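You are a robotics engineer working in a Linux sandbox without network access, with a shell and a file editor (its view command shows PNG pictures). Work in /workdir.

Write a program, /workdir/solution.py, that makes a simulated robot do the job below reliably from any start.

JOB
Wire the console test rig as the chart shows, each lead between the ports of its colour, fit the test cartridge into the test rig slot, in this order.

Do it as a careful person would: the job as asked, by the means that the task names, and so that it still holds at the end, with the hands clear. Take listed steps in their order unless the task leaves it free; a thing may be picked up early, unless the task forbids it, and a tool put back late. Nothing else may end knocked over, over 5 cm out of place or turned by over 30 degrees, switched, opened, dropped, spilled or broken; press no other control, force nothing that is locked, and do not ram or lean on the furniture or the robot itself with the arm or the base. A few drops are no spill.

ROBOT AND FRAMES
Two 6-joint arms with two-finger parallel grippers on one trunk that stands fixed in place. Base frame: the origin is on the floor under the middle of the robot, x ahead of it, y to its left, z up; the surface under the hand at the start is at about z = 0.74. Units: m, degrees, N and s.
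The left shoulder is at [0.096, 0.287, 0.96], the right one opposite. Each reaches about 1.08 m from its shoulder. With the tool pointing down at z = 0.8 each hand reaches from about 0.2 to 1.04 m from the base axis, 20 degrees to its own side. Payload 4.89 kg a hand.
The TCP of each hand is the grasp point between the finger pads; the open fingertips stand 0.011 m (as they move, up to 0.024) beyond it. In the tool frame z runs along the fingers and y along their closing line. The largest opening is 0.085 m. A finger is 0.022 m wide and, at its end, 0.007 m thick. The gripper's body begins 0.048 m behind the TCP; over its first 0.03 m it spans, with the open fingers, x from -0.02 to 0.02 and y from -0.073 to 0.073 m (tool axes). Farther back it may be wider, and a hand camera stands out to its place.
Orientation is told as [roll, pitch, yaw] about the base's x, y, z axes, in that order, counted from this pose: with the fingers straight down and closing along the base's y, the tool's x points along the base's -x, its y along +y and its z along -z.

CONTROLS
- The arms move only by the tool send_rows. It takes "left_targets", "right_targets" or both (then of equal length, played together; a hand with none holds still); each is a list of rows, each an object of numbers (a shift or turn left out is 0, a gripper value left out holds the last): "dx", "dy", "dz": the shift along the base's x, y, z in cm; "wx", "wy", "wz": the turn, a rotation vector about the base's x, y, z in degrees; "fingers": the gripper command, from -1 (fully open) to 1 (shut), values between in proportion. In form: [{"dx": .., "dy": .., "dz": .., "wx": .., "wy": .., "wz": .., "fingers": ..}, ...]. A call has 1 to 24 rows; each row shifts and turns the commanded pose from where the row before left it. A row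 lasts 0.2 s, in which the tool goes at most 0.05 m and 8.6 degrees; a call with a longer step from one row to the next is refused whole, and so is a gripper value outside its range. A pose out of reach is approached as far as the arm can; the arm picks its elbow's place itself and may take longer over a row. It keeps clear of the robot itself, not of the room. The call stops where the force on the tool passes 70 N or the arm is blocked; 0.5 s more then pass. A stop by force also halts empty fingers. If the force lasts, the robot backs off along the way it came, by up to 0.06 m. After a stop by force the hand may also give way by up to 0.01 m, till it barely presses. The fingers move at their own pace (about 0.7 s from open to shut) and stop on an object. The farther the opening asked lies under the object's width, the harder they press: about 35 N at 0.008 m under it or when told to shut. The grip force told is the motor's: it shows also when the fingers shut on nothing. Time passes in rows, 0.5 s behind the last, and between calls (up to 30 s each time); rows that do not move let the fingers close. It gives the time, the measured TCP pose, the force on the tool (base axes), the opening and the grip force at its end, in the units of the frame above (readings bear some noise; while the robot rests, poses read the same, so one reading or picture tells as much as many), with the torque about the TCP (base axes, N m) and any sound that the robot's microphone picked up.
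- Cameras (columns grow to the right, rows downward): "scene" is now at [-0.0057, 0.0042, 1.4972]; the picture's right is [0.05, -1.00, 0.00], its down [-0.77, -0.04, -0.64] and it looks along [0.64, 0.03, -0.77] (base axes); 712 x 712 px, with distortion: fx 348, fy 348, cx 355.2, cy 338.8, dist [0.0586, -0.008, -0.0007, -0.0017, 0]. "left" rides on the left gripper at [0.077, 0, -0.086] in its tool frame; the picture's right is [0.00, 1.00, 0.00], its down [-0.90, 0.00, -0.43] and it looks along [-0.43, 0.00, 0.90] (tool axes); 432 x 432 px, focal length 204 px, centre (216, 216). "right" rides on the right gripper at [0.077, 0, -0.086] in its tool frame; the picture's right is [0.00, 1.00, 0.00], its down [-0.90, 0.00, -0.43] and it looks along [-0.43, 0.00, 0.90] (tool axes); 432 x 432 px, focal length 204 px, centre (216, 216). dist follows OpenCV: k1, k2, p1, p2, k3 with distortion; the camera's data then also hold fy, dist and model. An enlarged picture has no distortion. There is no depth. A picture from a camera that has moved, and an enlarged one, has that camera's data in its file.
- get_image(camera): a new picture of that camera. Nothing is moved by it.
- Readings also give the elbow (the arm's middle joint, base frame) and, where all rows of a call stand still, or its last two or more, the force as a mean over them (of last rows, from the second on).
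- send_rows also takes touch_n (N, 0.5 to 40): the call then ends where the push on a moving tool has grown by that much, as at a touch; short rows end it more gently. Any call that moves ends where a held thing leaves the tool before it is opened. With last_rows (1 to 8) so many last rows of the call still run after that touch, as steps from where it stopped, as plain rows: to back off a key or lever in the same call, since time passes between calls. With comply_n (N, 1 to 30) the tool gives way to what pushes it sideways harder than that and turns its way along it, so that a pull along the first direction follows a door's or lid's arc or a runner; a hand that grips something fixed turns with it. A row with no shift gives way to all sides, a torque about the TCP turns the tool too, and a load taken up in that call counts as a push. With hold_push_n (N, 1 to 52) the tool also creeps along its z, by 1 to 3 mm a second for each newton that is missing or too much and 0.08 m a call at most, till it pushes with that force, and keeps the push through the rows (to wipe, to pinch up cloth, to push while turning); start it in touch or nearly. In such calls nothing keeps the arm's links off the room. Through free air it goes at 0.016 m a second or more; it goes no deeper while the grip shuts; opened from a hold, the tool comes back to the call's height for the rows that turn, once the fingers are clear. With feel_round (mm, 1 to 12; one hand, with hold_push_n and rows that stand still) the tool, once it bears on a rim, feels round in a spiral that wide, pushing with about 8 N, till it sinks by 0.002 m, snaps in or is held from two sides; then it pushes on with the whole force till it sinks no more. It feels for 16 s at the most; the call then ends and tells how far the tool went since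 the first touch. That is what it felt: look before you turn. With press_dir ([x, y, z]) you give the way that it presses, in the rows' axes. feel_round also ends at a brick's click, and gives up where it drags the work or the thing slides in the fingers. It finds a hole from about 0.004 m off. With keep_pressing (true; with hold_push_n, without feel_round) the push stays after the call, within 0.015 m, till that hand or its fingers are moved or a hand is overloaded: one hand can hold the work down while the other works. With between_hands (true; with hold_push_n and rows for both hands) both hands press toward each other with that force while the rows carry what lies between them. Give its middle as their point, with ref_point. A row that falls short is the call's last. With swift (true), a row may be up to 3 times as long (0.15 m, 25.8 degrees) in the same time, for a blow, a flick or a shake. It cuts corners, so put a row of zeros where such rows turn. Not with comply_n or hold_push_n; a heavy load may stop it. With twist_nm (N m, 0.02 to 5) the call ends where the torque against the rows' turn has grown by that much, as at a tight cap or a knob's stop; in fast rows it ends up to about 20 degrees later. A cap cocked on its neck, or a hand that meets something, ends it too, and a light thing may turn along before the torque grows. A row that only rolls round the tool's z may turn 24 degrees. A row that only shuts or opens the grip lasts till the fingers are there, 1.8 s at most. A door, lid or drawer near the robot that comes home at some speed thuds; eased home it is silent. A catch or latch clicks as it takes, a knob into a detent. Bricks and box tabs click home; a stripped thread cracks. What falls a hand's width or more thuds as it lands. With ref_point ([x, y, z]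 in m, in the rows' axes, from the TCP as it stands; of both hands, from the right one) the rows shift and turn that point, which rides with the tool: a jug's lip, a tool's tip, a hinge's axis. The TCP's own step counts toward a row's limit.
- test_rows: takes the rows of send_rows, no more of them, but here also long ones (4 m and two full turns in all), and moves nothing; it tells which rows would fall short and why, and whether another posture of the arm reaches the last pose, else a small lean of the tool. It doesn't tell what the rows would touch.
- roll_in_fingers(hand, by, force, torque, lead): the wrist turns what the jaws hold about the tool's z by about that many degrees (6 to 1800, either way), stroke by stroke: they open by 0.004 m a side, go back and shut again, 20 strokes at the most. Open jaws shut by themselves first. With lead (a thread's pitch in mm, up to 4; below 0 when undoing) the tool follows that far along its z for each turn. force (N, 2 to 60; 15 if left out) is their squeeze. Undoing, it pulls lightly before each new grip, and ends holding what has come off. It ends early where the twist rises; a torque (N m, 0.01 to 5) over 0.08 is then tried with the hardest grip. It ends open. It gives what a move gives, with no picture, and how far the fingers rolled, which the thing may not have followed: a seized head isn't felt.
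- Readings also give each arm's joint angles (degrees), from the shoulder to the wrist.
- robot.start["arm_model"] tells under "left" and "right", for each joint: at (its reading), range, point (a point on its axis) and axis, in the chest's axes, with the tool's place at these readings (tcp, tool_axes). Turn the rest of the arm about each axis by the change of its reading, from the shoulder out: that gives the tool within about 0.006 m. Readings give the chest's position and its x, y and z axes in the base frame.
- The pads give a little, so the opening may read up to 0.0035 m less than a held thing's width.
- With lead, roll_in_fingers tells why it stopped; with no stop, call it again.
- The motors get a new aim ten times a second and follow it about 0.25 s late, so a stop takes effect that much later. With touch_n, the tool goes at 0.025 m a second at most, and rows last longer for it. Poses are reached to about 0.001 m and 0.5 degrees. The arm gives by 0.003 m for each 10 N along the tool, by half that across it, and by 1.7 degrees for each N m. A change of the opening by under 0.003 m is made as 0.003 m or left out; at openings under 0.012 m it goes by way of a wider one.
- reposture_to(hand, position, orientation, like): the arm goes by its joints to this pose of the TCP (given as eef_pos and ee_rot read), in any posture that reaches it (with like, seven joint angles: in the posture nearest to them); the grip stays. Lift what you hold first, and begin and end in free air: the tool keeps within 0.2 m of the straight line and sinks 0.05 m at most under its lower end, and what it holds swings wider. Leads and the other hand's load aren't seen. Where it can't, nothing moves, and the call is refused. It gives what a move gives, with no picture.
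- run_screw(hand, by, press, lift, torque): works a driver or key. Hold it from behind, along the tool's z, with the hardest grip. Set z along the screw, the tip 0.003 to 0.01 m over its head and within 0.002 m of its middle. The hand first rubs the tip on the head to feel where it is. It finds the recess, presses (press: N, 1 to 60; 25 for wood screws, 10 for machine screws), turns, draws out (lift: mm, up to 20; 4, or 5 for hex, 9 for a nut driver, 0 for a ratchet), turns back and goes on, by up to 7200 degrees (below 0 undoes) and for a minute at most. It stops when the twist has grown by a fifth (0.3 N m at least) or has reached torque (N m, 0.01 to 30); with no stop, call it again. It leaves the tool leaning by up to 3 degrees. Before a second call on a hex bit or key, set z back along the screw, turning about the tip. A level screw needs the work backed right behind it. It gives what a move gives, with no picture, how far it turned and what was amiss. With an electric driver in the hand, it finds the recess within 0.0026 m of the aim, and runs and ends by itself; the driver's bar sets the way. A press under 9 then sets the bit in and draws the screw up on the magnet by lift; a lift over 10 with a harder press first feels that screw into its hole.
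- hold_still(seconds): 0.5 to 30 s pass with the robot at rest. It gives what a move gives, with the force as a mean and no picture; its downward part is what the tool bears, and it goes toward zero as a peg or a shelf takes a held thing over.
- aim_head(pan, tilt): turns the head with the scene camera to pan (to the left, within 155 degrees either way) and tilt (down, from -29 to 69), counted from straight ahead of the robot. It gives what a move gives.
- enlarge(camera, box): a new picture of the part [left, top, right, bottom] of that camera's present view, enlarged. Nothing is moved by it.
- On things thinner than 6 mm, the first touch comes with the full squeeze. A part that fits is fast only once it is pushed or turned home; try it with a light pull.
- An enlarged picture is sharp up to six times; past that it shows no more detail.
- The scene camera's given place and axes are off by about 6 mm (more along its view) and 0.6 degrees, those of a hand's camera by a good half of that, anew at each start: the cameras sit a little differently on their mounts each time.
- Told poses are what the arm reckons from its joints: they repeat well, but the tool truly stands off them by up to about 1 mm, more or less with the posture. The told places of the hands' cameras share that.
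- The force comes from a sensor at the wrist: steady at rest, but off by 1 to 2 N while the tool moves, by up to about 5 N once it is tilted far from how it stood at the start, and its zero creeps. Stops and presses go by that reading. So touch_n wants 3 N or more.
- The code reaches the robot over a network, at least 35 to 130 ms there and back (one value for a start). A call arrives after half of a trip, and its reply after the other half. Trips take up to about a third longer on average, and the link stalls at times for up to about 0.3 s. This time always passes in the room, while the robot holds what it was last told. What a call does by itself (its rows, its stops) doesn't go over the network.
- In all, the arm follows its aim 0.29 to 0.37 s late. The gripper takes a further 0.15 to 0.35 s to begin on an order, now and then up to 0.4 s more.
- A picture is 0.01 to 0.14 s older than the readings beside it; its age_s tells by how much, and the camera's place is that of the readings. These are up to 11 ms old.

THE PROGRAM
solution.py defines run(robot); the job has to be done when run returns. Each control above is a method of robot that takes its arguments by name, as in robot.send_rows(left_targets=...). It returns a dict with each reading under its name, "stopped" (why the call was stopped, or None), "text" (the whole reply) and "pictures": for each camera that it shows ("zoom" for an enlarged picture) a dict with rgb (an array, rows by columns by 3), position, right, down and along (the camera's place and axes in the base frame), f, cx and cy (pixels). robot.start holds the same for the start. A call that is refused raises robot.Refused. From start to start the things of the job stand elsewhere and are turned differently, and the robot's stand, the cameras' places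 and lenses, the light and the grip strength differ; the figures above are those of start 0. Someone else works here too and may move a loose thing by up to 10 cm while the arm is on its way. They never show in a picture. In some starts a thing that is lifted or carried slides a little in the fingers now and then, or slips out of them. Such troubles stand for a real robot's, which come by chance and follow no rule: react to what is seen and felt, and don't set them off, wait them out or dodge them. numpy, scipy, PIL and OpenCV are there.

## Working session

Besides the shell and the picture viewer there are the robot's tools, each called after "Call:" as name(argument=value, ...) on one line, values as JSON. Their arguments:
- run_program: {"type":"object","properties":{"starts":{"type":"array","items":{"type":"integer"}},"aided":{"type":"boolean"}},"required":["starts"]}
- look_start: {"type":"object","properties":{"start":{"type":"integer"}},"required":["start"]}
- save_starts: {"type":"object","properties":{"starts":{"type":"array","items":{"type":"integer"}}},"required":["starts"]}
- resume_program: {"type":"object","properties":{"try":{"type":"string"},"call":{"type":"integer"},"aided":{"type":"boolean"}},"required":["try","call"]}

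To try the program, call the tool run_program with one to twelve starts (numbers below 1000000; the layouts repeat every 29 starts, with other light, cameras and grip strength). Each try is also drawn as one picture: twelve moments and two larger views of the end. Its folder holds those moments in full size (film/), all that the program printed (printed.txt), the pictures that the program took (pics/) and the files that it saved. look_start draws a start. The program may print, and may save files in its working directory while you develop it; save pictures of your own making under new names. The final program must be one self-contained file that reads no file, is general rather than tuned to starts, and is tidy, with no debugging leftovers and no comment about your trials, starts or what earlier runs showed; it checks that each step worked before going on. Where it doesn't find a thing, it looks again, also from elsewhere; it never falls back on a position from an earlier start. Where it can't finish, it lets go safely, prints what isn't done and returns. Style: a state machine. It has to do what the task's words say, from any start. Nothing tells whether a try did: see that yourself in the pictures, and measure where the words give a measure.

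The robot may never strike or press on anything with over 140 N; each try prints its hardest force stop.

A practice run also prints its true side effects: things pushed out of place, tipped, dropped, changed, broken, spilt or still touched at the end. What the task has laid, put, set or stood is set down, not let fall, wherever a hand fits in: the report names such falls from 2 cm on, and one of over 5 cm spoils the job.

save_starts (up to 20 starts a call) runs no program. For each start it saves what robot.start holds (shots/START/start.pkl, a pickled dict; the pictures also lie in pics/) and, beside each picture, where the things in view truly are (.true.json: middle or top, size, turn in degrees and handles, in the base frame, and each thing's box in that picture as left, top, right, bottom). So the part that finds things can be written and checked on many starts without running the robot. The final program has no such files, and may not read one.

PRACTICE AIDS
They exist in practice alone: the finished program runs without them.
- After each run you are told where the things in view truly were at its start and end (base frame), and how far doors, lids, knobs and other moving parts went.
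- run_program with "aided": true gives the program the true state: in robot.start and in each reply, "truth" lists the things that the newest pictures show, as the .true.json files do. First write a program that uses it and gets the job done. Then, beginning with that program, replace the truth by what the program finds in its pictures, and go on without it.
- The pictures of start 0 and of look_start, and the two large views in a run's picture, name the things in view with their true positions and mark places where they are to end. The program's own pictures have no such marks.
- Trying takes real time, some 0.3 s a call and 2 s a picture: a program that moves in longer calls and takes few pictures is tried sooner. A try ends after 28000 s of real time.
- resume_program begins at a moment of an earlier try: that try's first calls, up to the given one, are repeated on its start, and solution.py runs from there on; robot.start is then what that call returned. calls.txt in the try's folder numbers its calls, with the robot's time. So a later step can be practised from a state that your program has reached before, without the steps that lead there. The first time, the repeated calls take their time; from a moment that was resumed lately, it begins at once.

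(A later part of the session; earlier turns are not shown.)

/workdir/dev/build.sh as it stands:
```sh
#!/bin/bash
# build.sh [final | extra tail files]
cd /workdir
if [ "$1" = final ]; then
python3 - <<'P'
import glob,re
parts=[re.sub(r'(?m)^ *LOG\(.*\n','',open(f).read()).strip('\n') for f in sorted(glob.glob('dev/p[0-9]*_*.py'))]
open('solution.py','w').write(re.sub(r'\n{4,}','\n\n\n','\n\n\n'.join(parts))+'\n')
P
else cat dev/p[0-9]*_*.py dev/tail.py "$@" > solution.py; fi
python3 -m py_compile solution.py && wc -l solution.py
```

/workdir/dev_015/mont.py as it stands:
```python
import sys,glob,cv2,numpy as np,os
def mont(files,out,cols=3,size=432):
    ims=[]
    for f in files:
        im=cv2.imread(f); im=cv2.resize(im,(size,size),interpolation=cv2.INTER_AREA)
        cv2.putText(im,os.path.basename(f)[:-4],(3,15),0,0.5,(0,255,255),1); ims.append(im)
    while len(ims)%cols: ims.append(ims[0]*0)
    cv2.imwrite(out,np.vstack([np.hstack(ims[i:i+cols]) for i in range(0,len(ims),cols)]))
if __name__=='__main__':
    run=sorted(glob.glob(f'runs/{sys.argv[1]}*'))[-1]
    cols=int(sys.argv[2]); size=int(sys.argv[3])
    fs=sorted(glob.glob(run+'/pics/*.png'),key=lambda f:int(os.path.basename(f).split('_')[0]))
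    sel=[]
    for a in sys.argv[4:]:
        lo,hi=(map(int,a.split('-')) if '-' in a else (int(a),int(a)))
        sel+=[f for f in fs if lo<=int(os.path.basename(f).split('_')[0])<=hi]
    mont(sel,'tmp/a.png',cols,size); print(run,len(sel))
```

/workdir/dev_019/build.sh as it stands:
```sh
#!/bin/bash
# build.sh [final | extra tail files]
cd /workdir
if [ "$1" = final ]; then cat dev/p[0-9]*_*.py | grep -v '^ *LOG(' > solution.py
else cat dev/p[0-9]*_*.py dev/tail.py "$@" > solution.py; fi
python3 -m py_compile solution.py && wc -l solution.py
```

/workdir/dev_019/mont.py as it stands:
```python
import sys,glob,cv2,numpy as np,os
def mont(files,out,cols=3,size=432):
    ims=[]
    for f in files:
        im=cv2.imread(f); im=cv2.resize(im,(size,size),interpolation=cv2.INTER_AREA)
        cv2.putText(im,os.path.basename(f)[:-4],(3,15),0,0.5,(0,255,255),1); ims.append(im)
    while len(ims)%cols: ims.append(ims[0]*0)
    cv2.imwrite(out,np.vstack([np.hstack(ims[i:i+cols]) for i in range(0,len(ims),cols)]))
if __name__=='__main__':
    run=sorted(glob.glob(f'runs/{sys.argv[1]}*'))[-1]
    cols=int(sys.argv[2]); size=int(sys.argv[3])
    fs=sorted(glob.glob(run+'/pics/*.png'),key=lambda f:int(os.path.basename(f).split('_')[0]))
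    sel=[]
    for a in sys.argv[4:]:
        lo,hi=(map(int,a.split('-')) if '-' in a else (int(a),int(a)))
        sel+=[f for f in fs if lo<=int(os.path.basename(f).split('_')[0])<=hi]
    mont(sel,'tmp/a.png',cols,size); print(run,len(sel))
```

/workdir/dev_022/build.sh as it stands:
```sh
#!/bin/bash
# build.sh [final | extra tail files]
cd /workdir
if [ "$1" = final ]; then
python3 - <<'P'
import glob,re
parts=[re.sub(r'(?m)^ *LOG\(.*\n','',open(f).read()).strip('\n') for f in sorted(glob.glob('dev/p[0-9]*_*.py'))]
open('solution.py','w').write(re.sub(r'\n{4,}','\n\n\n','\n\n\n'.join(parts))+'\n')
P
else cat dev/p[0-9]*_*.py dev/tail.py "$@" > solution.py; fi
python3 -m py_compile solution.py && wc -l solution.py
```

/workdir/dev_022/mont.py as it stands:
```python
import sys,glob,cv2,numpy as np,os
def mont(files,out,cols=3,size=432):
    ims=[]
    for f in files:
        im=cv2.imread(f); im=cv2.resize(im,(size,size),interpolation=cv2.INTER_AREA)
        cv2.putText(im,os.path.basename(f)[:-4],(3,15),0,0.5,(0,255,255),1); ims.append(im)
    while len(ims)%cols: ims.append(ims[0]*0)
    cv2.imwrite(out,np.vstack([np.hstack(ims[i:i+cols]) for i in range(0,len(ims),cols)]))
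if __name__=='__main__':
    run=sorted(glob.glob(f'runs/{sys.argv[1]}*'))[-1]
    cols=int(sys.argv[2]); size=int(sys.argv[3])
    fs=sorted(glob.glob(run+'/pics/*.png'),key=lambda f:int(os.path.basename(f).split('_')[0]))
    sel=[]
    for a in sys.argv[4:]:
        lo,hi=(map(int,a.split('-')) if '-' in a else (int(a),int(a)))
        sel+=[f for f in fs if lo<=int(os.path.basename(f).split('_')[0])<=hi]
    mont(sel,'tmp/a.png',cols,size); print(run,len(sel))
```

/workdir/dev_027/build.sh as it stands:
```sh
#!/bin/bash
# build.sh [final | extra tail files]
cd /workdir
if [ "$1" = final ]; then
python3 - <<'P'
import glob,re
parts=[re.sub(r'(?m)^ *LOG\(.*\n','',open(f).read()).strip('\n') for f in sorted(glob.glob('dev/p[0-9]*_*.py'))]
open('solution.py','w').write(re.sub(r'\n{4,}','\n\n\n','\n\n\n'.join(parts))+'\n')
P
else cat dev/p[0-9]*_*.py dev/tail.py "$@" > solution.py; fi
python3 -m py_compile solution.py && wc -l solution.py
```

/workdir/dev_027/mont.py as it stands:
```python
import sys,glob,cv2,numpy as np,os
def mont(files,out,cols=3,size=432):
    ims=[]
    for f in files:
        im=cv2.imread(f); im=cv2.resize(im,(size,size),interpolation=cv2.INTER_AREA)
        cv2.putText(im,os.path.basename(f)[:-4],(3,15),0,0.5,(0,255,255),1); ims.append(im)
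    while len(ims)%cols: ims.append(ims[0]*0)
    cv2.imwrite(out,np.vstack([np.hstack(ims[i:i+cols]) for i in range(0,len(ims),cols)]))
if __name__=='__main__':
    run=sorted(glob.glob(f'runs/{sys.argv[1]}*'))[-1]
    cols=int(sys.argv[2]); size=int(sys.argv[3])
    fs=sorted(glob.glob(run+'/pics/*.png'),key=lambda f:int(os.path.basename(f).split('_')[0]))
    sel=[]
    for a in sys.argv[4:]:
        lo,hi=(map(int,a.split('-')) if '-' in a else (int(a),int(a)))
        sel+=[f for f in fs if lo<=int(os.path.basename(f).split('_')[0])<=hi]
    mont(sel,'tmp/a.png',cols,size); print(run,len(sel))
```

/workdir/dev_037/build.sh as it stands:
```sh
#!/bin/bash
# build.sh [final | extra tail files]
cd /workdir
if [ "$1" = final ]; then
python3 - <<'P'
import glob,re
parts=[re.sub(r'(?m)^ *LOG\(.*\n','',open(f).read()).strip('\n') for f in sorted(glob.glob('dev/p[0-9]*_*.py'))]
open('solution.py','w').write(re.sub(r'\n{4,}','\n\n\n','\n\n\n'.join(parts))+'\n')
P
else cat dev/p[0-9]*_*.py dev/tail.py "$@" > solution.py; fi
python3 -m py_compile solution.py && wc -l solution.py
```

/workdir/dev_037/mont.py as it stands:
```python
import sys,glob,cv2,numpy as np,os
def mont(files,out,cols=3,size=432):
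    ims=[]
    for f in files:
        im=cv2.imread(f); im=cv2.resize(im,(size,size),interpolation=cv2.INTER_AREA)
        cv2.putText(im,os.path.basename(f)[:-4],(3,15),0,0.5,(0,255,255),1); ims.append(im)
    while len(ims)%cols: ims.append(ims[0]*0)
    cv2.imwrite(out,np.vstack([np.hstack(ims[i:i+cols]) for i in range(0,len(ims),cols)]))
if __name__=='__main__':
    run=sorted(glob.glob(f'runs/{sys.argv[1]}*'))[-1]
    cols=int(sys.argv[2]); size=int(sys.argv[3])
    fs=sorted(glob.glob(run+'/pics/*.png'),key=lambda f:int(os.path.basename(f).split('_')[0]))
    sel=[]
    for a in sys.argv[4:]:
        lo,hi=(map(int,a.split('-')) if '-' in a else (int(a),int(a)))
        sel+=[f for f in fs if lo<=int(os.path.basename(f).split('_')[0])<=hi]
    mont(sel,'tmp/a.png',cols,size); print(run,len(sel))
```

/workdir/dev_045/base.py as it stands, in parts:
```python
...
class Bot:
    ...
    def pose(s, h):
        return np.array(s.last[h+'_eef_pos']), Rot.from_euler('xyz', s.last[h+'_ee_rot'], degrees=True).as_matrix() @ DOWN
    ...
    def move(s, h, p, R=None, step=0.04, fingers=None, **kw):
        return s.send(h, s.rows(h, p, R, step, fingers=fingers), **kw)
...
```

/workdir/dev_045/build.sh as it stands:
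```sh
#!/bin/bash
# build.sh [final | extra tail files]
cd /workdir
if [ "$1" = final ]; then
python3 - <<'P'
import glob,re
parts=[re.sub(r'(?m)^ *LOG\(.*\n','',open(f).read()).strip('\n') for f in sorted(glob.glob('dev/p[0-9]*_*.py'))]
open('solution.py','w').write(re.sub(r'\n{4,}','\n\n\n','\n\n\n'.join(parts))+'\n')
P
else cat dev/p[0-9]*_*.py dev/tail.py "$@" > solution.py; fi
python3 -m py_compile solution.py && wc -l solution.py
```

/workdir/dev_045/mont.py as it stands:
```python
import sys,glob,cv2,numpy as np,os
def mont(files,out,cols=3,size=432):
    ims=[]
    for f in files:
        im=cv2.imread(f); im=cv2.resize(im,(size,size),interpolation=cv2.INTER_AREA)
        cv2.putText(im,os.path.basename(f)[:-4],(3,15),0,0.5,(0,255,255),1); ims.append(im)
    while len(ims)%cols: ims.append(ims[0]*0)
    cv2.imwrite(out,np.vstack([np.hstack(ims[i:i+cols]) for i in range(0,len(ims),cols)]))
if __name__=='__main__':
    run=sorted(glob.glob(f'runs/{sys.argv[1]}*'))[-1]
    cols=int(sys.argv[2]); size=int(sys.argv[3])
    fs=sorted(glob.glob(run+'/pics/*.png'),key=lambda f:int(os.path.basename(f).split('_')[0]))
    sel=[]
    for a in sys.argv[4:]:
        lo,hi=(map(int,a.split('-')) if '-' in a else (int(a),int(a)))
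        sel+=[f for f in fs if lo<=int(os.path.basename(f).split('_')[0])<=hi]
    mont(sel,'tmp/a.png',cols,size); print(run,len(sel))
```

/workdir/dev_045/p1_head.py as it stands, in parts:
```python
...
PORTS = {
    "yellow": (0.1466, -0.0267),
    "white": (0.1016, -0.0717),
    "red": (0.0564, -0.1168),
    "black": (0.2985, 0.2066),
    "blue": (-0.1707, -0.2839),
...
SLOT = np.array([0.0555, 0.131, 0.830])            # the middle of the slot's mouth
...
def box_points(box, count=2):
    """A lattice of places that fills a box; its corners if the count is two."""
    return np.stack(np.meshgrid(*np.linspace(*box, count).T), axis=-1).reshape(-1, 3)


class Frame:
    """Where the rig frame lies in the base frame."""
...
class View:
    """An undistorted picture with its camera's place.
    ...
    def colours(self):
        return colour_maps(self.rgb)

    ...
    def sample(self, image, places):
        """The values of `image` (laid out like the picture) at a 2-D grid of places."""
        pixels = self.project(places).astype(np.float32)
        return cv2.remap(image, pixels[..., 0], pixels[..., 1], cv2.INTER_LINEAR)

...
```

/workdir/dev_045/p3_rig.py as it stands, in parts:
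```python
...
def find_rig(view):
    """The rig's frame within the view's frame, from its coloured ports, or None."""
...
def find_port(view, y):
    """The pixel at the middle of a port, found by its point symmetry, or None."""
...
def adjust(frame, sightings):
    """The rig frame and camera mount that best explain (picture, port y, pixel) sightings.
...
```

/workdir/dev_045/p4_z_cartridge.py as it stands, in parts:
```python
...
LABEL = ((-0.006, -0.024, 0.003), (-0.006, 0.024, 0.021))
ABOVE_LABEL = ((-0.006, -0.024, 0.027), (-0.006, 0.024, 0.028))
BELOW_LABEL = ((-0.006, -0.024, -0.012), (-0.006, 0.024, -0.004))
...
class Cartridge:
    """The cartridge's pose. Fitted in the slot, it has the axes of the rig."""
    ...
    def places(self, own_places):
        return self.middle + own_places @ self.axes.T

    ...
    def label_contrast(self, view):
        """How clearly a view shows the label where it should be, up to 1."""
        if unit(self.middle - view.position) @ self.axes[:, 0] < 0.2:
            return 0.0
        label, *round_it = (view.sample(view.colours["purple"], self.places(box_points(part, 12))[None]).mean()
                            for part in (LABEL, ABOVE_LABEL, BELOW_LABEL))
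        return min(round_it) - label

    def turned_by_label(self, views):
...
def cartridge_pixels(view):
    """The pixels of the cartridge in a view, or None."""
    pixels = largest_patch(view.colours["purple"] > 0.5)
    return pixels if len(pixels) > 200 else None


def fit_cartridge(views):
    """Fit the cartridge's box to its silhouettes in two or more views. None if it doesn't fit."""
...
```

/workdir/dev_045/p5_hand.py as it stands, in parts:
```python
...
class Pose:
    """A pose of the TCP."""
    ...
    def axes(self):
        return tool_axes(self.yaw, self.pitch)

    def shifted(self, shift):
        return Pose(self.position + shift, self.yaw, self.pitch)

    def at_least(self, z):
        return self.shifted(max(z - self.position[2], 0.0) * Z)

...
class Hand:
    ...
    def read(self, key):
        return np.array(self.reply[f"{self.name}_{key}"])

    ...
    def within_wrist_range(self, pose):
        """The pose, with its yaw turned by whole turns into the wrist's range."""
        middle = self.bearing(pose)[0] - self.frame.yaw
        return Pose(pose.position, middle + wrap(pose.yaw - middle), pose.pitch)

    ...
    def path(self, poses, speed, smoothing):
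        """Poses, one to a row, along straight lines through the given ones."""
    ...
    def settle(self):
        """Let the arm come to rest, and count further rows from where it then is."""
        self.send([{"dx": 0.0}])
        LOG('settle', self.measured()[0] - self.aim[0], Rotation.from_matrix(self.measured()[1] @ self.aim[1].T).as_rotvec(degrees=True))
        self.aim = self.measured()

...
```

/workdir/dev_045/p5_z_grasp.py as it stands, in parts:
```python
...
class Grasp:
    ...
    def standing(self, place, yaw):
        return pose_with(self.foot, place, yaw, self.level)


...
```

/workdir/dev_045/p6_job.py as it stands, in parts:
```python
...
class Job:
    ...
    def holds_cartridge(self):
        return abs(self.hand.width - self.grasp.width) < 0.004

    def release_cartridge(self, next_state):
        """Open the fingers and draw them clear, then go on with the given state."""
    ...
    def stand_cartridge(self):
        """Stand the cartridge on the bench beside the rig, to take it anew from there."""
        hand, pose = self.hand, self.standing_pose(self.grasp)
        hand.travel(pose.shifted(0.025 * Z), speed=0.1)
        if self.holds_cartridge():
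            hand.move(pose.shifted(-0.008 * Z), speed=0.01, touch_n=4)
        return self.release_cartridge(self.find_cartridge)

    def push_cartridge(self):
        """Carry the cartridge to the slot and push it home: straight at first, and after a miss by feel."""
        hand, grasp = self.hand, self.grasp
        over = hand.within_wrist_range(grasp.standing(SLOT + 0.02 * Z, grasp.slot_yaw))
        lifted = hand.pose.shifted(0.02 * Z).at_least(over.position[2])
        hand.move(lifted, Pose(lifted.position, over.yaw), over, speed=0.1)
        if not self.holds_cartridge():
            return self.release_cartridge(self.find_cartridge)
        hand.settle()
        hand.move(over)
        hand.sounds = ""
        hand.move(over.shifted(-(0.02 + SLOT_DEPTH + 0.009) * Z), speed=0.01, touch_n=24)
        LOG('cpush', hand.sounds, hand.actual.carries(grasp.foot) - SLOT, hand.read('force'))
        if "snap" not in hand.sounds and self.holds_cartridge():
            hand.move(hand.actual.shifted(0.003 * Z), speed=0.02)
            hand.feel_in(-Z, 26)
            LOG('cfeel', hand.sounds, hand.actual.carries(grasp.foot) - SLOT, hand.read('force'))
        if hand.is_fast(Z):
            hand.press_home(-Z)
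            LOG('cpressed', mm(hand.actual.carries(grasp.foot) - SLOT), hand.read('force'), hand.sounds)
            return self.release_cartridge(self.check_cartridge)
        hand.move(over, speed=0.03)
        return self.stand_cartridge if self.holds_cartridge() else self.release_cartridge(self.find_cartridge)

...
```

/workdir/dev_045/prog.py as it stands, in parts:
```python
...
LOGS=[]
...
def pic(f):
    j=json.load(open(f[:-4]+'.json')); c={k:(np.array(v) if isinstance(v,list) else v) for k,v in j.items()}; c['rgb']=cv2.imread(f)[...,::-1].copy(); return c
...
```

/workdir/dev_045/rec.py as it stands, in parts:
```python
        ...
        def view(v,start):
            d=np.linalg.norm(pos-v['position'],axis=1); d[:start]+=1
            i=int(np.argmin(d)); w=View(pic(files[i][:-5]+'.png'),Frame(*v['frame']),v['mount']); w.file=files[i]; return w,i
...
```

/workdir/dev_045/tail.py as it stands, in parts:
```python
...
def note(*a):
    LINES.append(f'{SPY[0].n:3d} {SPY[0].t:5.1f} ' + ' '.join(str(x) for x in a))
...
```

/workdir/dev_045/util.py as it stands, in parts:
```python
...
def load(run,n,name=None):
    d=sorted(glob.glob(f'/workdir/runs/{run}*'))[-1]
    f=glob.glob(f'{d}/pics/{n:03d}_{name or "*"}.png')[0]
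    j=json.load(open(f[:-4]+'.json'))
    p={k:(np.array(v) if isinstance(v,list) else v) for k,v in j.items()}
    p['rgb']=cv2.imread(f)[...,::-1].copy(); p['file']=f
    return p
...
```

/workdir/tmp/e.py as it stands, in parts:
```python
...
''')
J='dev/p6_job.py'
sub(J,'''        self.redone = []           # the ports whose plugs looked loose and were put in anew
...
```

View /workdir/tmp/a.png

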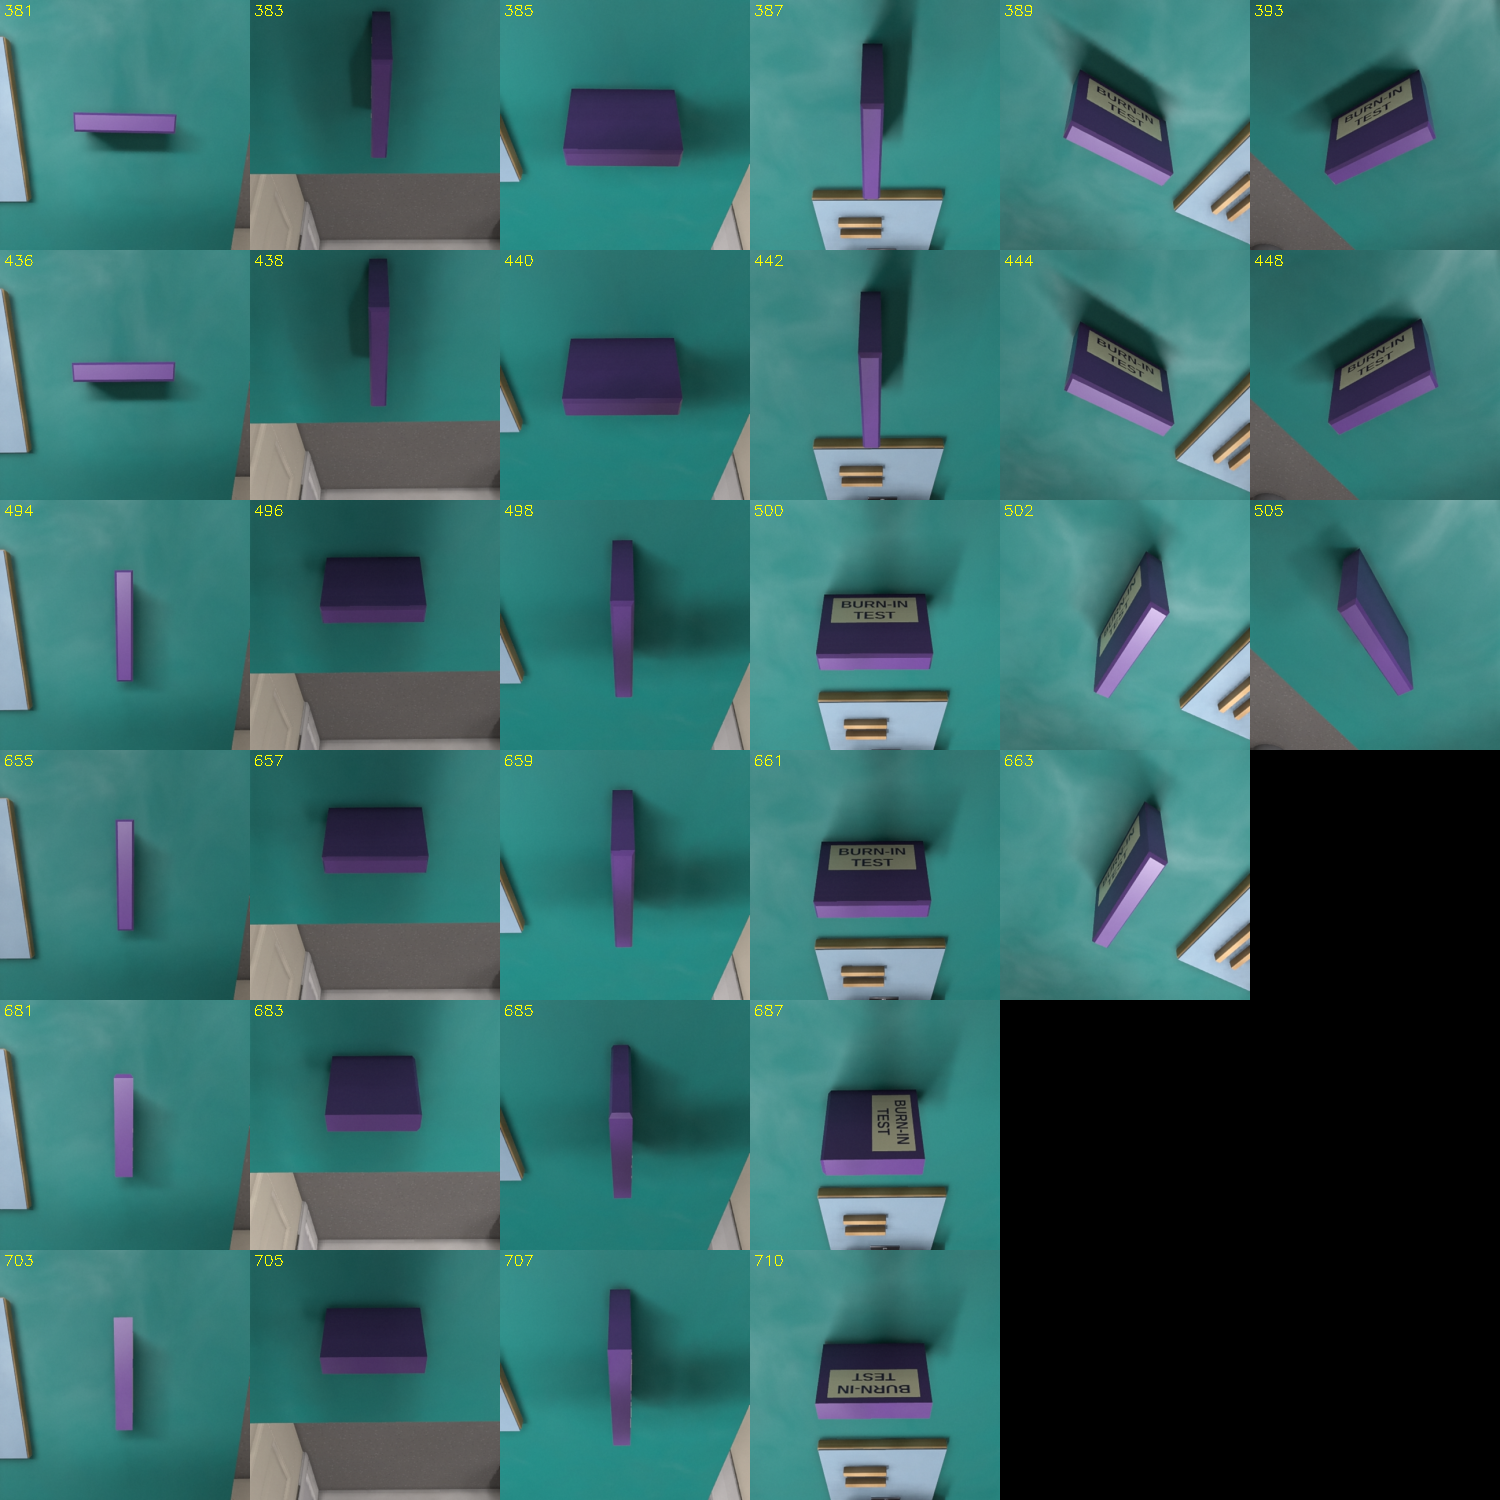

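```bash
cd /workdir; cat > dev/replay.py <<'E'
exec(open('/workdir/dev/prog.py').read())
KINDS={230:'O',110:'c',80:'h',90:'p',140:'W',300:'r',240:'k',130:'s',260:'K',170:'v',200:'t'}
def looks(d):
    fs=sorted([f for f in glob.glob(d+'/pics/*.json') if 'true' not in f],key=lambda f:int(os.path.basename(f).split('_')[0])); out=[];skip=False
    for f in fs:
        if os.path.basename(f).startswith('000'): continue
        if 'scene' in f: skip=True; continue
        if skip: out.append(('S',f[:-5]+'.png')); skip=False; continue
        size=204*432/json.load(open(f))['f']; out.append((KINDS[min(KINDS,key=lambda k:abs(k/size-1))],f[:-5]+'.png'))
    return out
def left_calibration(d):
    L=looks(d); r=next(f for k,f in L if k=='r'); frame=find_rig(View(pic(r),Frame()))
    ks=[f for k,f in L if k=='k'][:4]; S=[]
    for f in ks:
        v=View(pic(f),frame); S+=[(v.picture,y,u) for ys in PORTS.values() for y in ys for u in [find_port(v,y)] if u is not None]
    return adjust(frame,S)[:2]
def groups(d):
    G=[];last=None
    for k,f in looks(d):
        if k=='v':
            if last!='v': G.append([])
            G[-1].append(f)
        last=k
    return G
E
cat > dev/t28.py <<'E'
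exec(open('/workdir/dev/replay.py').read())
d='/workdir/runs/045_start759'; fr,m=left_calibration(d)
for g in groups(d):
    V=[View(pic(f),fr,m) for f in g]; c=fit_cartridge(V)
    if not c: print(g[0][-12:],'none',LOGS[-1]); continue
    turns=[Cartridge(c.middle,c.axes*(a,b,a*b),True) for a,b in product((1,-1),repeat=2)]
    best=max(((t.label_contrast(v),i,j) for i,t in enumerate(turns) for j,v in enumerate(V)))
    t,v=turns[best[1]],V[best[2]]
    parts=[v.sample(v.colours["purple"], t.places(box_points(p,12))[None]).mean() for p in (LABEL,ABOVE_LABEL,BELOW_LABEL)]
    rgb=[v.sample(v.rgb, t.places(box_points(p,12))[None]).mean(axis=(0,1)).round() for p in (LABEL,ABOVE_LABEL,BELOW_LABEL)]
    print(g[0][-12:-9],c.middle,'up',t.axes[2].round(2),c.label_seen,np.round(best[0],2),np.round(parts,2),*rgb)
E
python3 dev/t28.py; awk '$1>=383 && $1<=412' runs/045_start759/calls.txt | tr '\n' ';'; ls runs/045_start759/film
```

```text
312 [0.0306 0.3945 0.7852] up [0.03 0.   1.  ] True 0.91 [0.04 0.95 1.  ] [86. 86. 81.] [41. 33. 55.] [39. 31. 51.]
334_zoom.png none ('cartfit', 6, np.float64(0.7916666666666666), np.float64(-0.002896389988076917), np.float64(107.64928965944381))
352 [0.0316 0.1314 0.8327] up [0.95 0.03 0.32] False 0.0 [1. 1. 1.] [112.  80. 148.] [64. 51. 77.] [121.  85. 158.]
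381 [0.0433 0.5204 0.7695] up [ 0.03 -0.01 -1.  ] False 0.1 [0.  0.1 1. ] [ 99. 103.  89.] [60. 61. 61.] [49. 45. 79.]
409 [0.0435 0.5204 0.7694] up [ 0.03 -0.01 -1.  ] False 0.17 [0.   0.18 1.  ] [90. 94. 81.] [46. 45. 49.] [44. 41. 72.]
436 [0.0422 0.5209 0.7692] up [ 0.03 -0.01 -1.  ] True 0.46 [0.   0.46 1.  ] [93. 97. 84.] [38. 36. 43.] [46. 43. 75.]
468 [-0.1603  0.521   0.7692] up [-0.04  0.01  1.  ] False 0.0 [1. 1. 1.] [ 95.  67. 126.] [ 99.  69. 132.] [ 68.  52. 100.]
494 [0.0412 0.5221 0.769 ] up [-0.03  0.    1.  ] False 0.0 [1. 1. 1.] [113.  82. 147.] [113.  81. 149.] [ 78.  59. 115.]
520 [0.0404 0.5235 0.7691] up [-0.03 -0.    1.  ] False 0.0 [1. 1. 1.] [ 97.  70. 127.] [ 97.  68. 129.] [59. 50. 92.]
547 [0.0422 0.5215 0.769 ] up [-0.03 -0.    1.  ] False 0.0 [1.   1.   0.98] [ 99.  71. 130.] [ 99.  70. 131.] [58. 52. 92.]
574 [0.0414 0.521  0.7691] up [-0.04 -0.    1.  ] False 0.0 [1.   1.   0.99] [103.  74. 135.] [103.  73. 136.] [61. 54. 96.]
601 [0.0417 0.5207 0.7689] up [-0.03 -0.    1.  ] False 0.0 [1. 1. 1.] [114.  83. 149.] [115.  82. 151.] [ 78.  60. 114.]
628 [0.0423 0.5204 0.7693] up [-0.03  0.    1.  ] False 0.0 [1.   1.   0.99] [104.  75. 137.] [104.  74. 139.] [60. 54. 96.]
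655 [0.042  0.5193 0.7691] up [ 0.02 -0.   -1.  ] True 0.98 [0.   0.98 1.  ] [75. 79. 68.] [17. 15. 30.] [36. 31. 58.]
681 [0.0407 0.5215 0.7744] up [-0.02 -1.    0.01] True 1.0 [0. 1. 1.] [94. 95. 81.] [38. 32. 58.] [37. 33. 59.]
703 [0.0411 0.5216 0.7711] up [-0.03 -0.01  1.  ] True 1.0 [0. 1. 1.] [102. 105.  90.] [43. 35. 64.] [33. 29. 54.]
383 677.3 s send_rows;384 677.4 s enlarge;385 679.9 s send_rows;386 680.0 s enlarge;387 680.9 s send_rows;388 681.0 s enlarge;389 684.3 s send_rows;390 684.4 s enlarge;391 687.9 s send_rows;392 687.9 s enlarge;393 691.6 s send_rows;394 691.7 s enlarge;395 694.5 s send_rows;396 694.6 s enlarge;397 700.4 s send_rows;398 704.3 s send_rows;399 704.3 s enlarge;400 710.1 s send_rows;401 713.3 s send_rows;402 713.3 s enlarge;403 714.3 s send_rows;404 717.0 s send_rows;405 718.5 s send_rows;406 724.3 s send_rows;407 725.9 s send_rows;408 727.6 s send_rows;409 730.3 s send_rows;410 730.4 s enlarge;411 732.9 s send_rows;412 733.0 s enlarge;00_0s.png
01_42s.png
02_65s.png
03_121s.png
04_198s.png
05_277s.png
06_425s.png
07_565s.png
08_700s.png
09_863s.png
10_1009s.png
11_1221s.png
```

```bash
cd /workdir; cat > solution.py <<'E'
def run(robot):
    print(robot.start['text'][:1500])
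    for t in robot.start.get('truth') or []:
        if 'cartridge' in t['name']: print(t)
    r = robot.get_image(camera='left'); r = robot.get_image(camera='scene')
    for t in r.get('truth') or []:
        if 'cartridge' in t['name']: print(t)
E
```

```text
(no output)
```

Call:
resume_program(try="045_start759", call=406, aided=true)

```text
start 759: the program ran to its end; ended at 724 s after 2 calls; force stops 0; side effects: none; picture: runs/046_start759/film.png
truly, at the start (base frame, m): patch lead middle [0.498, 0.421, 0.743]; power plug middle [0.566, 0.489, 0.746], turned -58.0 degrees; power plug middle [0.588, 0.453, 0.746], turned -58.0 degrees; patch lead middle [0.456, 0.551, 0.743]; phono plug middle [0.548, 0.572, 0.746], turned -90.0 degrees; phono plug middle [0.548, 0.53, 0.746], turned -90.0 degrees; patch lead middle [0.671, 0.418, 0.743]; phono plug middle [0.753, 0.437, 0.746], turned -71.0 degrees; phono plug middle [0.767, 0.398, 0.746], turned -71.0 degrees; patch lead middle [0.402, -0.518, 0.743]; phono plug middle [0.491, -0.484, 0.746], turned -82.0 degrees; phono plug middle [0.498, -0.529, 0.747], turned -83.0 degrees; patch lead middle [0.54, -0.535, 0.743]; monitor plug middle [0.636, -0.519, 0.746], turned -92.0 degrees; monitor plug middle [0.634, -0.561, 0.746], turned -92.0 degrees; test cartridge middle [0.587, 0.363, 0.785], turned 0.0 degrees
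truly, at the end (base frame, m): patch lead middle [0.455, 0.222, 0.762]; power plug middle [0.543, 0.268, 0.784], turned -90.0 degrees; power plug middle [0.543, 0.176, 0.783], turned -91.0 degrees; patch lead middle [0.478, -0.059, 0.775]; phono plug middle [0.542, -0.147, 0.784], turned -91.0 degrees; phono plug middle [0.543, 0.026, 0.784], turned -89.0 degrees; patch lead middle [0.463, 0.036, 0.77]; phono plug middle [0.543, 0.116, 0.784], turned -90.0 degrees; phono plug middle [0.542, -0.057, 0.784], turned -91.0 degrees; patch lead middle [0.463, -0.011, 0.771]; phono plug middle [0.542, -0.102, 0.784], turned -91.0 degrees; phono plug middle [0.543, 0.071, 0.784], turned 90.0 degrees; patch lead middle [0.455, -0.257, 0.763]; monitor plug middle [0.544, -0.201, 0.784], turned -90.0 degrees; monitor plug middle [0.544, -0.314, 0.784], turned -90.0 degrees; test cartridge middle [0.402, 0.489, 0.78], turned 0.0 degrees
time_s: 724.3
left_eef_pos: [0.5657, 0.4891, 0.9222]
left_ee_rot: [0.0, -44.9, -0.2]
left_force: [2.6, -0.2, 0.8]
left_ft_torque: [0.05, 0.32, 0.01]
left_gripper_width: 0.0
left_grip_force: 29.7
left_joint angles: [-34.8, 8.2, 0.0, 145.0, 192.4, 66.1, -26.4]
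left_elbow: [0.1139, 0.4488, 1.3809]
right_eef_pos: [0.42, -0.5499, 1.1201]
right_ee_rot: [0.4, 0.0, 0.1]
right_force: [-0.1, -1.1, 0.3]
right_ft_torque: [0.16, 0.0, 0.03]
right_gripper_width: 0.0239
right_grip_force: 0.2
right_joint angles: [-40.5, -18.2, 0.0, 108.4, 89.9, 89.7, -40.6]
right_elbow: [-0.0362, -0.328, 1.3639]
left joints allow a turn about the tool's z of: [140.0, -200.0]
chest position: [-0.0001, 0.0001, 0.9599]
chest axes: [[1.0, 0.0, 0.0], [0.0, 1.0, 0.0], [0.0, 0.0, 1.0]]
head pan, tilt: [0.5, 53.4]
heard: thud
stopped in row 24 (left hand): the held thing left the tool; the commanded pose is now the measured one
{'name': 'test cartridge', 'centre': [0.437, 0.489, 0.787], 'size': [0.07, 0.012, 0.062], 'yaw': 0.0, 'tilt': 134, 'foot_top_z': [0.74, 0.834]}
{'name': 'test cartridge', 'centre': [0.401, 0.489, 0.778], 'size': [0.07, 0.012, 0.062], 'yaw': 0.0, 'tilt': 167, 'foot_top_z': [0.74, 0.816]}
```

```bash
cd /workdir; cp solution_045.py solution.py
python3 - <<'E'
def sub(f,a,b):
    s=open(f).read(); assert s.count(a)==1,(f,a,s.count(a)); open(f,'w').write(s.replace(a,b))
C='dev/p4_z_cartridge.py'
sub(C,'ABOVE_LABEL = ((-0.006, -0.024, 0.027), (-0.006, 0.024, 0.028))','ABOVE_LABEL = ((-0.006, -0.024, 0.023), (-0.006, 0.024, 0.033))')
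sub(C,'''        label, *round_it = (view.sample(view.colours["purple"], self.places(box_points(part, 12))[None]).mean()
                            for part in (LABEL, ABOVE_LABEL, BELOW_LABEL))
        return min(round_it) - label
''','''        grids = (self.places(box_points(part, 12)).reshape(-1, 12, 3) for part in (LABEL, ABOVE_LABEL, BELOW_LABEL))
        label, above, below = (view.sample(view.colours["purple"], grid).mean(axis=0) for grid in grids)
        return min(above.max(), below.mean()) - label.mean()
''')
E
cat > dev/t29.py <<'E'
exec(open('/workdir/dev/replay.py').read())
from multiprocessing import Pool
def one(d):
    out=[]
    try:
        G=groups(d)
        if not G: return out
        fr,m=left_calibration(d)
    except Exception as e: return [(d[14:],'err',str(e))]
    for g in G:
        V=[View(pic(f),fr,m) for f in g]; V=[v for v in V if cartridge_pixels(v) is not None]
        if len(V)<2: continue
        c=fit_cartridge(V)
        if not c: out.append((d[14:],g[0][-12:-9],None,LOGS[-1][1:4])); continue
        turns=[Cartridge(c.middle,c.axes*(a,b,a*b),True) for a,b in product((1,-1),repeat=2)]
        cs=sorted([max(map(t.label_contrast,V)) for t in turns])[::-1]
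        out.append((d[14:],g[0][-12:-9],len(V),np.round(cs[:2],2),c.axes[2].round(2),c.middle.round(3)))
    return out
ds=[d for d in sorted(glob.glob('/workdir/runs/0*')) if d[14:17] in ('018','020','021','022','027','028','029','036','037','038','039','043','044','045')]
with Pool(8) as p: R=[r for o in p.map(one,ds) for r in o]
pickle.dump(R,open('/workdir/tmp/label.pkl','wb'))
ok=[r for r in R if isinstance(r[2],int)]
print(len(R),len(ok))
for r in R:
    if not isinstance(r[2],int) or r[3][0]<0.85 or r[3][1]>0.05 or r[4][2]<0.99: print(*r)
E
time python3 dev/t29.py
```

```text
212 211
018_start10 356 3 [1. 0.] [ 0.03 -0.01 -1.  ] [0.042 0.469 0.769]
018_start10 377 4 [0.99 0.  ] [-0.02 -1.    0.01] [0.039 0.522 0.775]
018_start11 338 3 [1. 0.] [ 0.02 -0.49  0.87] [0.034 0.443 0.783]
018_start15 321 6 [0.92 0.  ] [ 0.02 -0.02 -1.  ] [-0.037  0.391  0.769]
018_start15 351 4 [1. 0.] [-0.01  1.    0.01] [0.044 0.52  0.774]
018_start17 338 3 [1. 0.] [ 0.01 -0.97  0.25] [0.034 0.376 0.797]
018_start3 398 2 [1. 0.] [ 0.03 -0.24  0.97] [0.054 0.206 0.855]
045_start759 334 None (6, np.float64(0.7916666666666666), np.float64(-0.002896389988076917))
045_start759 352 6 [0. 0.] [-0.95 -0.03  0.32] [0.032 0.131 0.833]
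045_start759 381 6 [1. 0.] [ 0.03 -0.01 -1.  ] [0.043 0.52  0.77 ]
045_start759 409 6 [1. 0.] [ 0.03 -0.01 -1.  ] [0.043 0.52  0.769]
045_start759 436 6 [1. 0.] [ 0.03 -0.01 -1.  ] [0.042 0.521 0.769]
045_start759 468 6 [0. 0.] [ 0.04 -0.01  1.  ] [-0.16   0.521  0.769]
045_start759 494 6 [1. 0.] [-0.03 -0.   -1.  ] [0.041 0.522 0.769]
045_start759 520 6 [1. 0.] [-0.03  0.   -1.  ] [0.04  0.524 0.769]
045_start759 547 6 [1. 0.] [-0.03  0.   -1.  ] [0.042 0.521 0.769]
045_start759 574 6 [1. 0.] [-0.04  0.   -1.  ] [0.041 0.521 0.769]
045_start759 601 6 [1. 0.] [-0.03  0.   -1.  ] [0.042 0.521 0.769]
045_start759 628 6 [1. 0.] [-0.03 -0.   -1.  ] [0.042 0.52  0.769]
045_start759 655 5 [1. 0.] [ 0.02 -0.   -1.  ] [0.042 0.519 0.769]
045_start759 681 4 [1. 0.] [-0.02 -1.    0.01] [0.041 0.522 0.774]
real	6m4.510s
user	11m50.378s
sys	0m3.856s
```

```bash
cd /workdir; python3 dev/mont.py 045_start759 3 400 467-479;  awk '$1>=272 && $1<=287' runs/045_start759/calls.txt | tr '\n' ';'
```

```text
runs/045_start759 6
272 453.4 s send_rows;273 453.4 s enlarge;274 457.3 s send_rows;275 457.4 s enlarge;276 458.3 s send_rows;277 461.0 s send_rows;278 462.5 s send_rows;279 468.1 s send_rows;280 470.2 s send_rows;281 470.7 s send_rows;282 471.6 s send_rows;283 476.8 s send_rows;284 479.1 s send_rows;285 480.4 s send_rows;286 482.2 s send_rows;287 485.3 s send_rows;
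```

View /workdir/tmp/a.png

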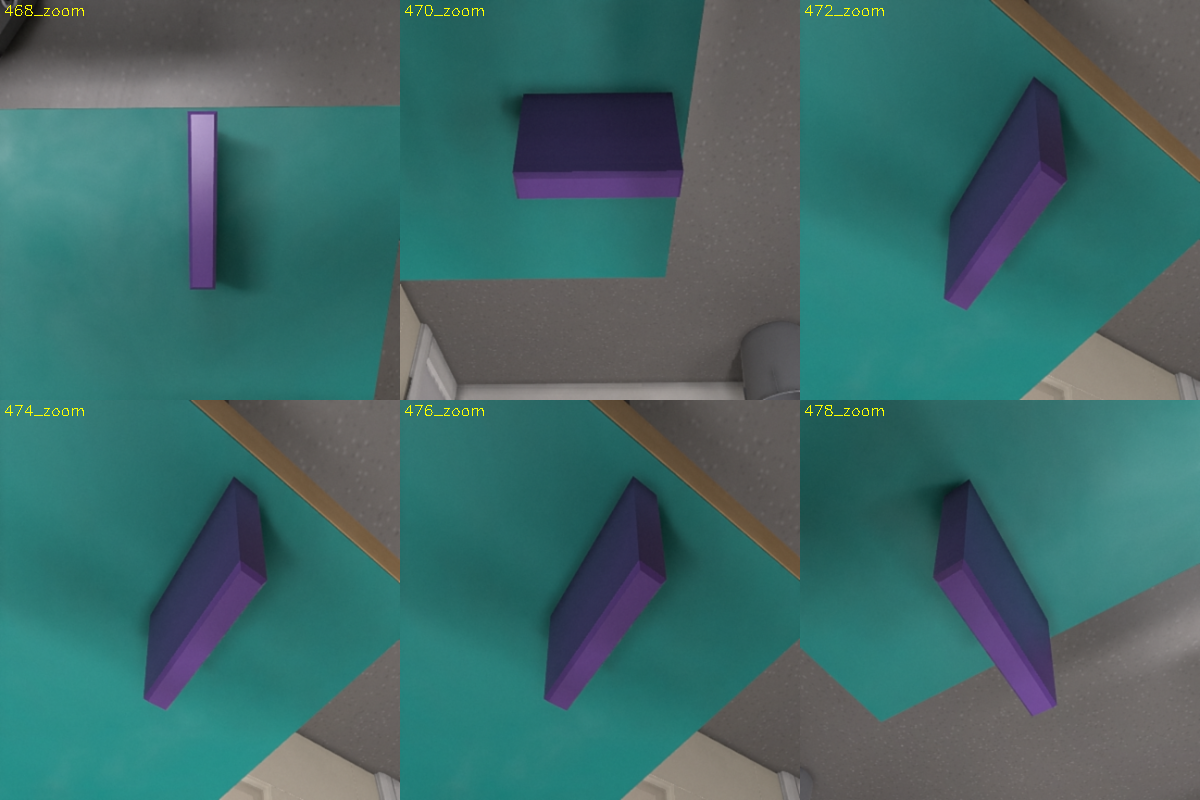

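```bash
cd /workdir; cat > solution.py <<'E'
def run(robot):
    def show(r):
        print([l for l in r['text'].split('\n') if l.startswith(('left_eef', 'left_force', 'left_gripper', 'heard', 'stopped'))])
        for t in robot.get_image(camera='left').get('truth') or []:
            if 'cartridge' in t['name'] or 'slot' in t['name']: print(t)
    show(robot.start)
    for i in range(4):
        show(robot.send_rows(left_targets=[{'dz': -0.2}] * 5, touch_n=24))
E
```

```text
(no output)
```

Call:
resume_program(try="045_start759", call=282, aided=true)

```text
start 759: the program ran to its end; ended at 479 s after 9 calls; force stops 0; side effects: none; picture: runs/047_start759/film.png
truly, at the start (base frame, m): patch lead middle [0.498, 0.421, 0.743]; power plug middle [0.566, 0.489, 0.746], turned -58.0 degrees; power plug middle [0.588, 0.453, 0.746], turned -58.0 degrees; patch lead middle [0.456, 0.551, 0.743]; phono plug middle [0.548, 0.572, 0.746], turned -90.0 degrees; phono plug middle [0.548, 0.53, 0.746], turned -90.0 degrees; patch lead middle [0.671, 0.418, 0.743]; phono plug middle [0.753, 0.437, 0.746], turned -71.0 degrees; phono plug middle [0.767, 0.398, 0.746], turned -71.0 degrees; patch lead middle [0.402, -0.518, 0.743]; phono plug middle [0.491, -0.484, 0.746], turned -82.0 degrees; phono plug middle [0.498, -0.529, 0.747], turned -83.0 degrees; patch lead middle [0.54, -0.535, 0.743]; monitor plug middle [0.636, -0.519, 0.746], turned -92.0 degrees; monitor plug middle [0.634, -0.561, 0.746], turned -92.0 degrees; test cartridge middle [0.587, 0.363, 0.785], turned 0.0 degrees
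truly, at the end (base frame, m): patch lead middle [0.455, 0.222, 0.762]; power plug middle [0.543, 0.268, 0.784], turned -90.0 degrees; power plug middle [0.543, 0.176, 0.783], turned -91.0 degrees; patch lead middle [0.478, -0.059, 0.775]; phono plug middle [0.542, -0.147, 0.784], turned -91.0 degrees; phono plug middle [0.543, 0.026, 0.784], turned -89.0 degrees; patch lead middle [0.463, 0.036, 0.77]; phono plug middle [0.543, 0.116, 0.784], turned -89.0 degrees; phono plug middle [0.542, -0.057, 0.784], turned -91.0 degrees; patch lead middle [0.463, -0.011, 0.771]; phono plug middle [0.542, -0.102, 0.784], turned -91.0 degrees; phono plug middle [0.543, 0.071, 0.784], turned 90.0 degrees; patch lead middle [0.455, -0.257, 0.763]; monitor plug middle [0.544, -0.201, 0.784], turned -90.0 degrees; monitor plug middle [0.544, -0.314, 0.784], turned -90.0 degrees; test cartridge middle [0.588, 0.101, 0.832], turned -86.0 degrees
['left_eef_pos: [0.6137, 0.1011, 0.9154]', 'left_force: [-0.3, 0.4, 0.2]', 'left_gripper_width: 0.0']
{'name': 'test cartridge', 'centre': [0.588, 0.101, 0.832], 'size': [0.07, 0.012, 0.062], 'yaw': -86.0, 'tilt': 108, 'foot_top_z': [0.816, 0.849]}
['left_eef_pos: [0.6138, 0.1007, 0.9062]', 'left_force: [-0.6, 0.0, 0.8]', 'left_gripper_width: 0.0']
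{'name': 'test cartridge', 'centre': [0.588, 0.101, 0.832], 'size': [0.07, 0.012, 0.062], 'yaw': -86.0, 'tilt': 108, 'foot_top_z': [0.816, 0.849]}
['left_eef_pos: [0.6135, 0.1009, 0.8957]', 'left_force: [-0.4, 0.1, 0.6]', 'left_gripper_width: 0.0']
{'name': 'test cartridge', 'centre': [0.588, 0.101, 0.832], 'size': [0.07, 0.012, 0.062], 'yaw': -86.0, 'tilt': 108, 'foot_top_z': [0.816, 0.849]}
['left_eef_pos: [0.6133, 0.1009, 0.8857]', 'left_force: [-0.5, 0.3, 0.3]', 'left_gripper_width: 0.0']
{'name': 'test cartridge', 'centre': [0.588, 0.101, 0.832], 'size': [0.07, 0.012, 0.062], 'yaw': -86.0, 'tilt': 108, 'foot_top_z': [0.816, 0.849]}
['left_eef_pos: [0.6137, 0.1008, 0.8755]', 'left_force: [-0.8, 0.9, 0.7]', 'left_gripper_width: 0.0']
{'name': 'test cartridge', 'centre': [0.588, 0.101, 0.832], 'size': [0.07, 0.012, 0.062], 'yaw': -86.0, 'tilt': 108, 'foot_top_z': [0.816, 0.849]}
```

```bash
cd /workdir; python3 - <<'E'
def sub(f,a,b):
    s=open(f).read(); assert s.count(a)==1,(f,a,s.count(a)); open(f,'w').write(s.replace(a,b))
sub('dev/p6_job.py','''        if not self.holds_cartridge():
            return self.release_cartridge(self.find_cartridge)
        hand.settle()
        hand.move(over)
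        hand.sounds = ""
''','''        if self.holds_cartridge():
            hand.settle()
            hand.move(over)
        if not self.holds_cartridge():
            return self.release_cartridge(self.find_cartridge)
        hand.sounds = ""
''')
E
cat dev/x5.py; dev/build.sh final; cp solution.py tmp/solution_next.py
```

```text
class Trial(Job):
    drops = 0
    def push_cartridge(s):
        if s.drops >= 2: return super().push_cartridge()
        h = s.hand
        rng = np.random.default_rng(s.drops + int(abs(s.robot.start['left_eef_pos'][0] * 1e4 + s.robot.start['right_eef_pos'][1] * 1e5)))
        s.drops += 1
        over = h.within_wrist_range(s.grasp.standing(SLOT + 0.02 * Z, s.grasp.slot_yaw))
        lifted = h.pose.shifted(0.02 * Z).at_least(over.position[2])
        path = h.path([lifted, Pose(lifted.position, over.yaw), over], 0.1, 1)
        k = rng.integers(4, len(path) - 3)
        h.move(*path[:k], speed=0.11)
        h.move(*path[k:k + 4], speed=0.11, opening=0.016)
        note('DROP', f'{k}/{len(path)}', h.pose)
        return s.release_cartridge(s.find_cartridge)
1769 solution.py
```

```bash
cd /workdir; cat > dev/x11.py <<'E'

class Trial(Job):
    """The cartridge is let slip twice on its way to the slot."""
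    drops = 0
    def push_cartridge(s):
        if s.drops >= 2: return super().push_cartridge()
        h = s.hand
        rng = np.random.default_rng(s.drops + int(s.robot.start['pictures']['scene']['rgb'].sum()))
        s.drops += 1
        over = h.within_wrist_range(s.grasp.standing(SLOT + 0.02 * Z, s.grasp.slot_yaw))
        lifted = h.pose.shifted(0.02 * Z).at_least(over.position[2])
        path = h.path([lifted, Pose(lifted.position, over.yaw), over], 0.1, 1)
        k = rng.integers(4, len(path) - 3) if s.drops == 2 else rng.integers(len(path) - 14, len(path) - 3)
        h.move(*path[:k], speed=0.11)
        h.move(*path[k:k + 4], speed=0.11, opening=0.016)
        note('DROP', f'{k}/{len(path)}', h.pose)
        return s.release_cartridge(s.find_cartridge)
E
dev/build.sh dev/x11.py
```

```text
1893 solution.py
```

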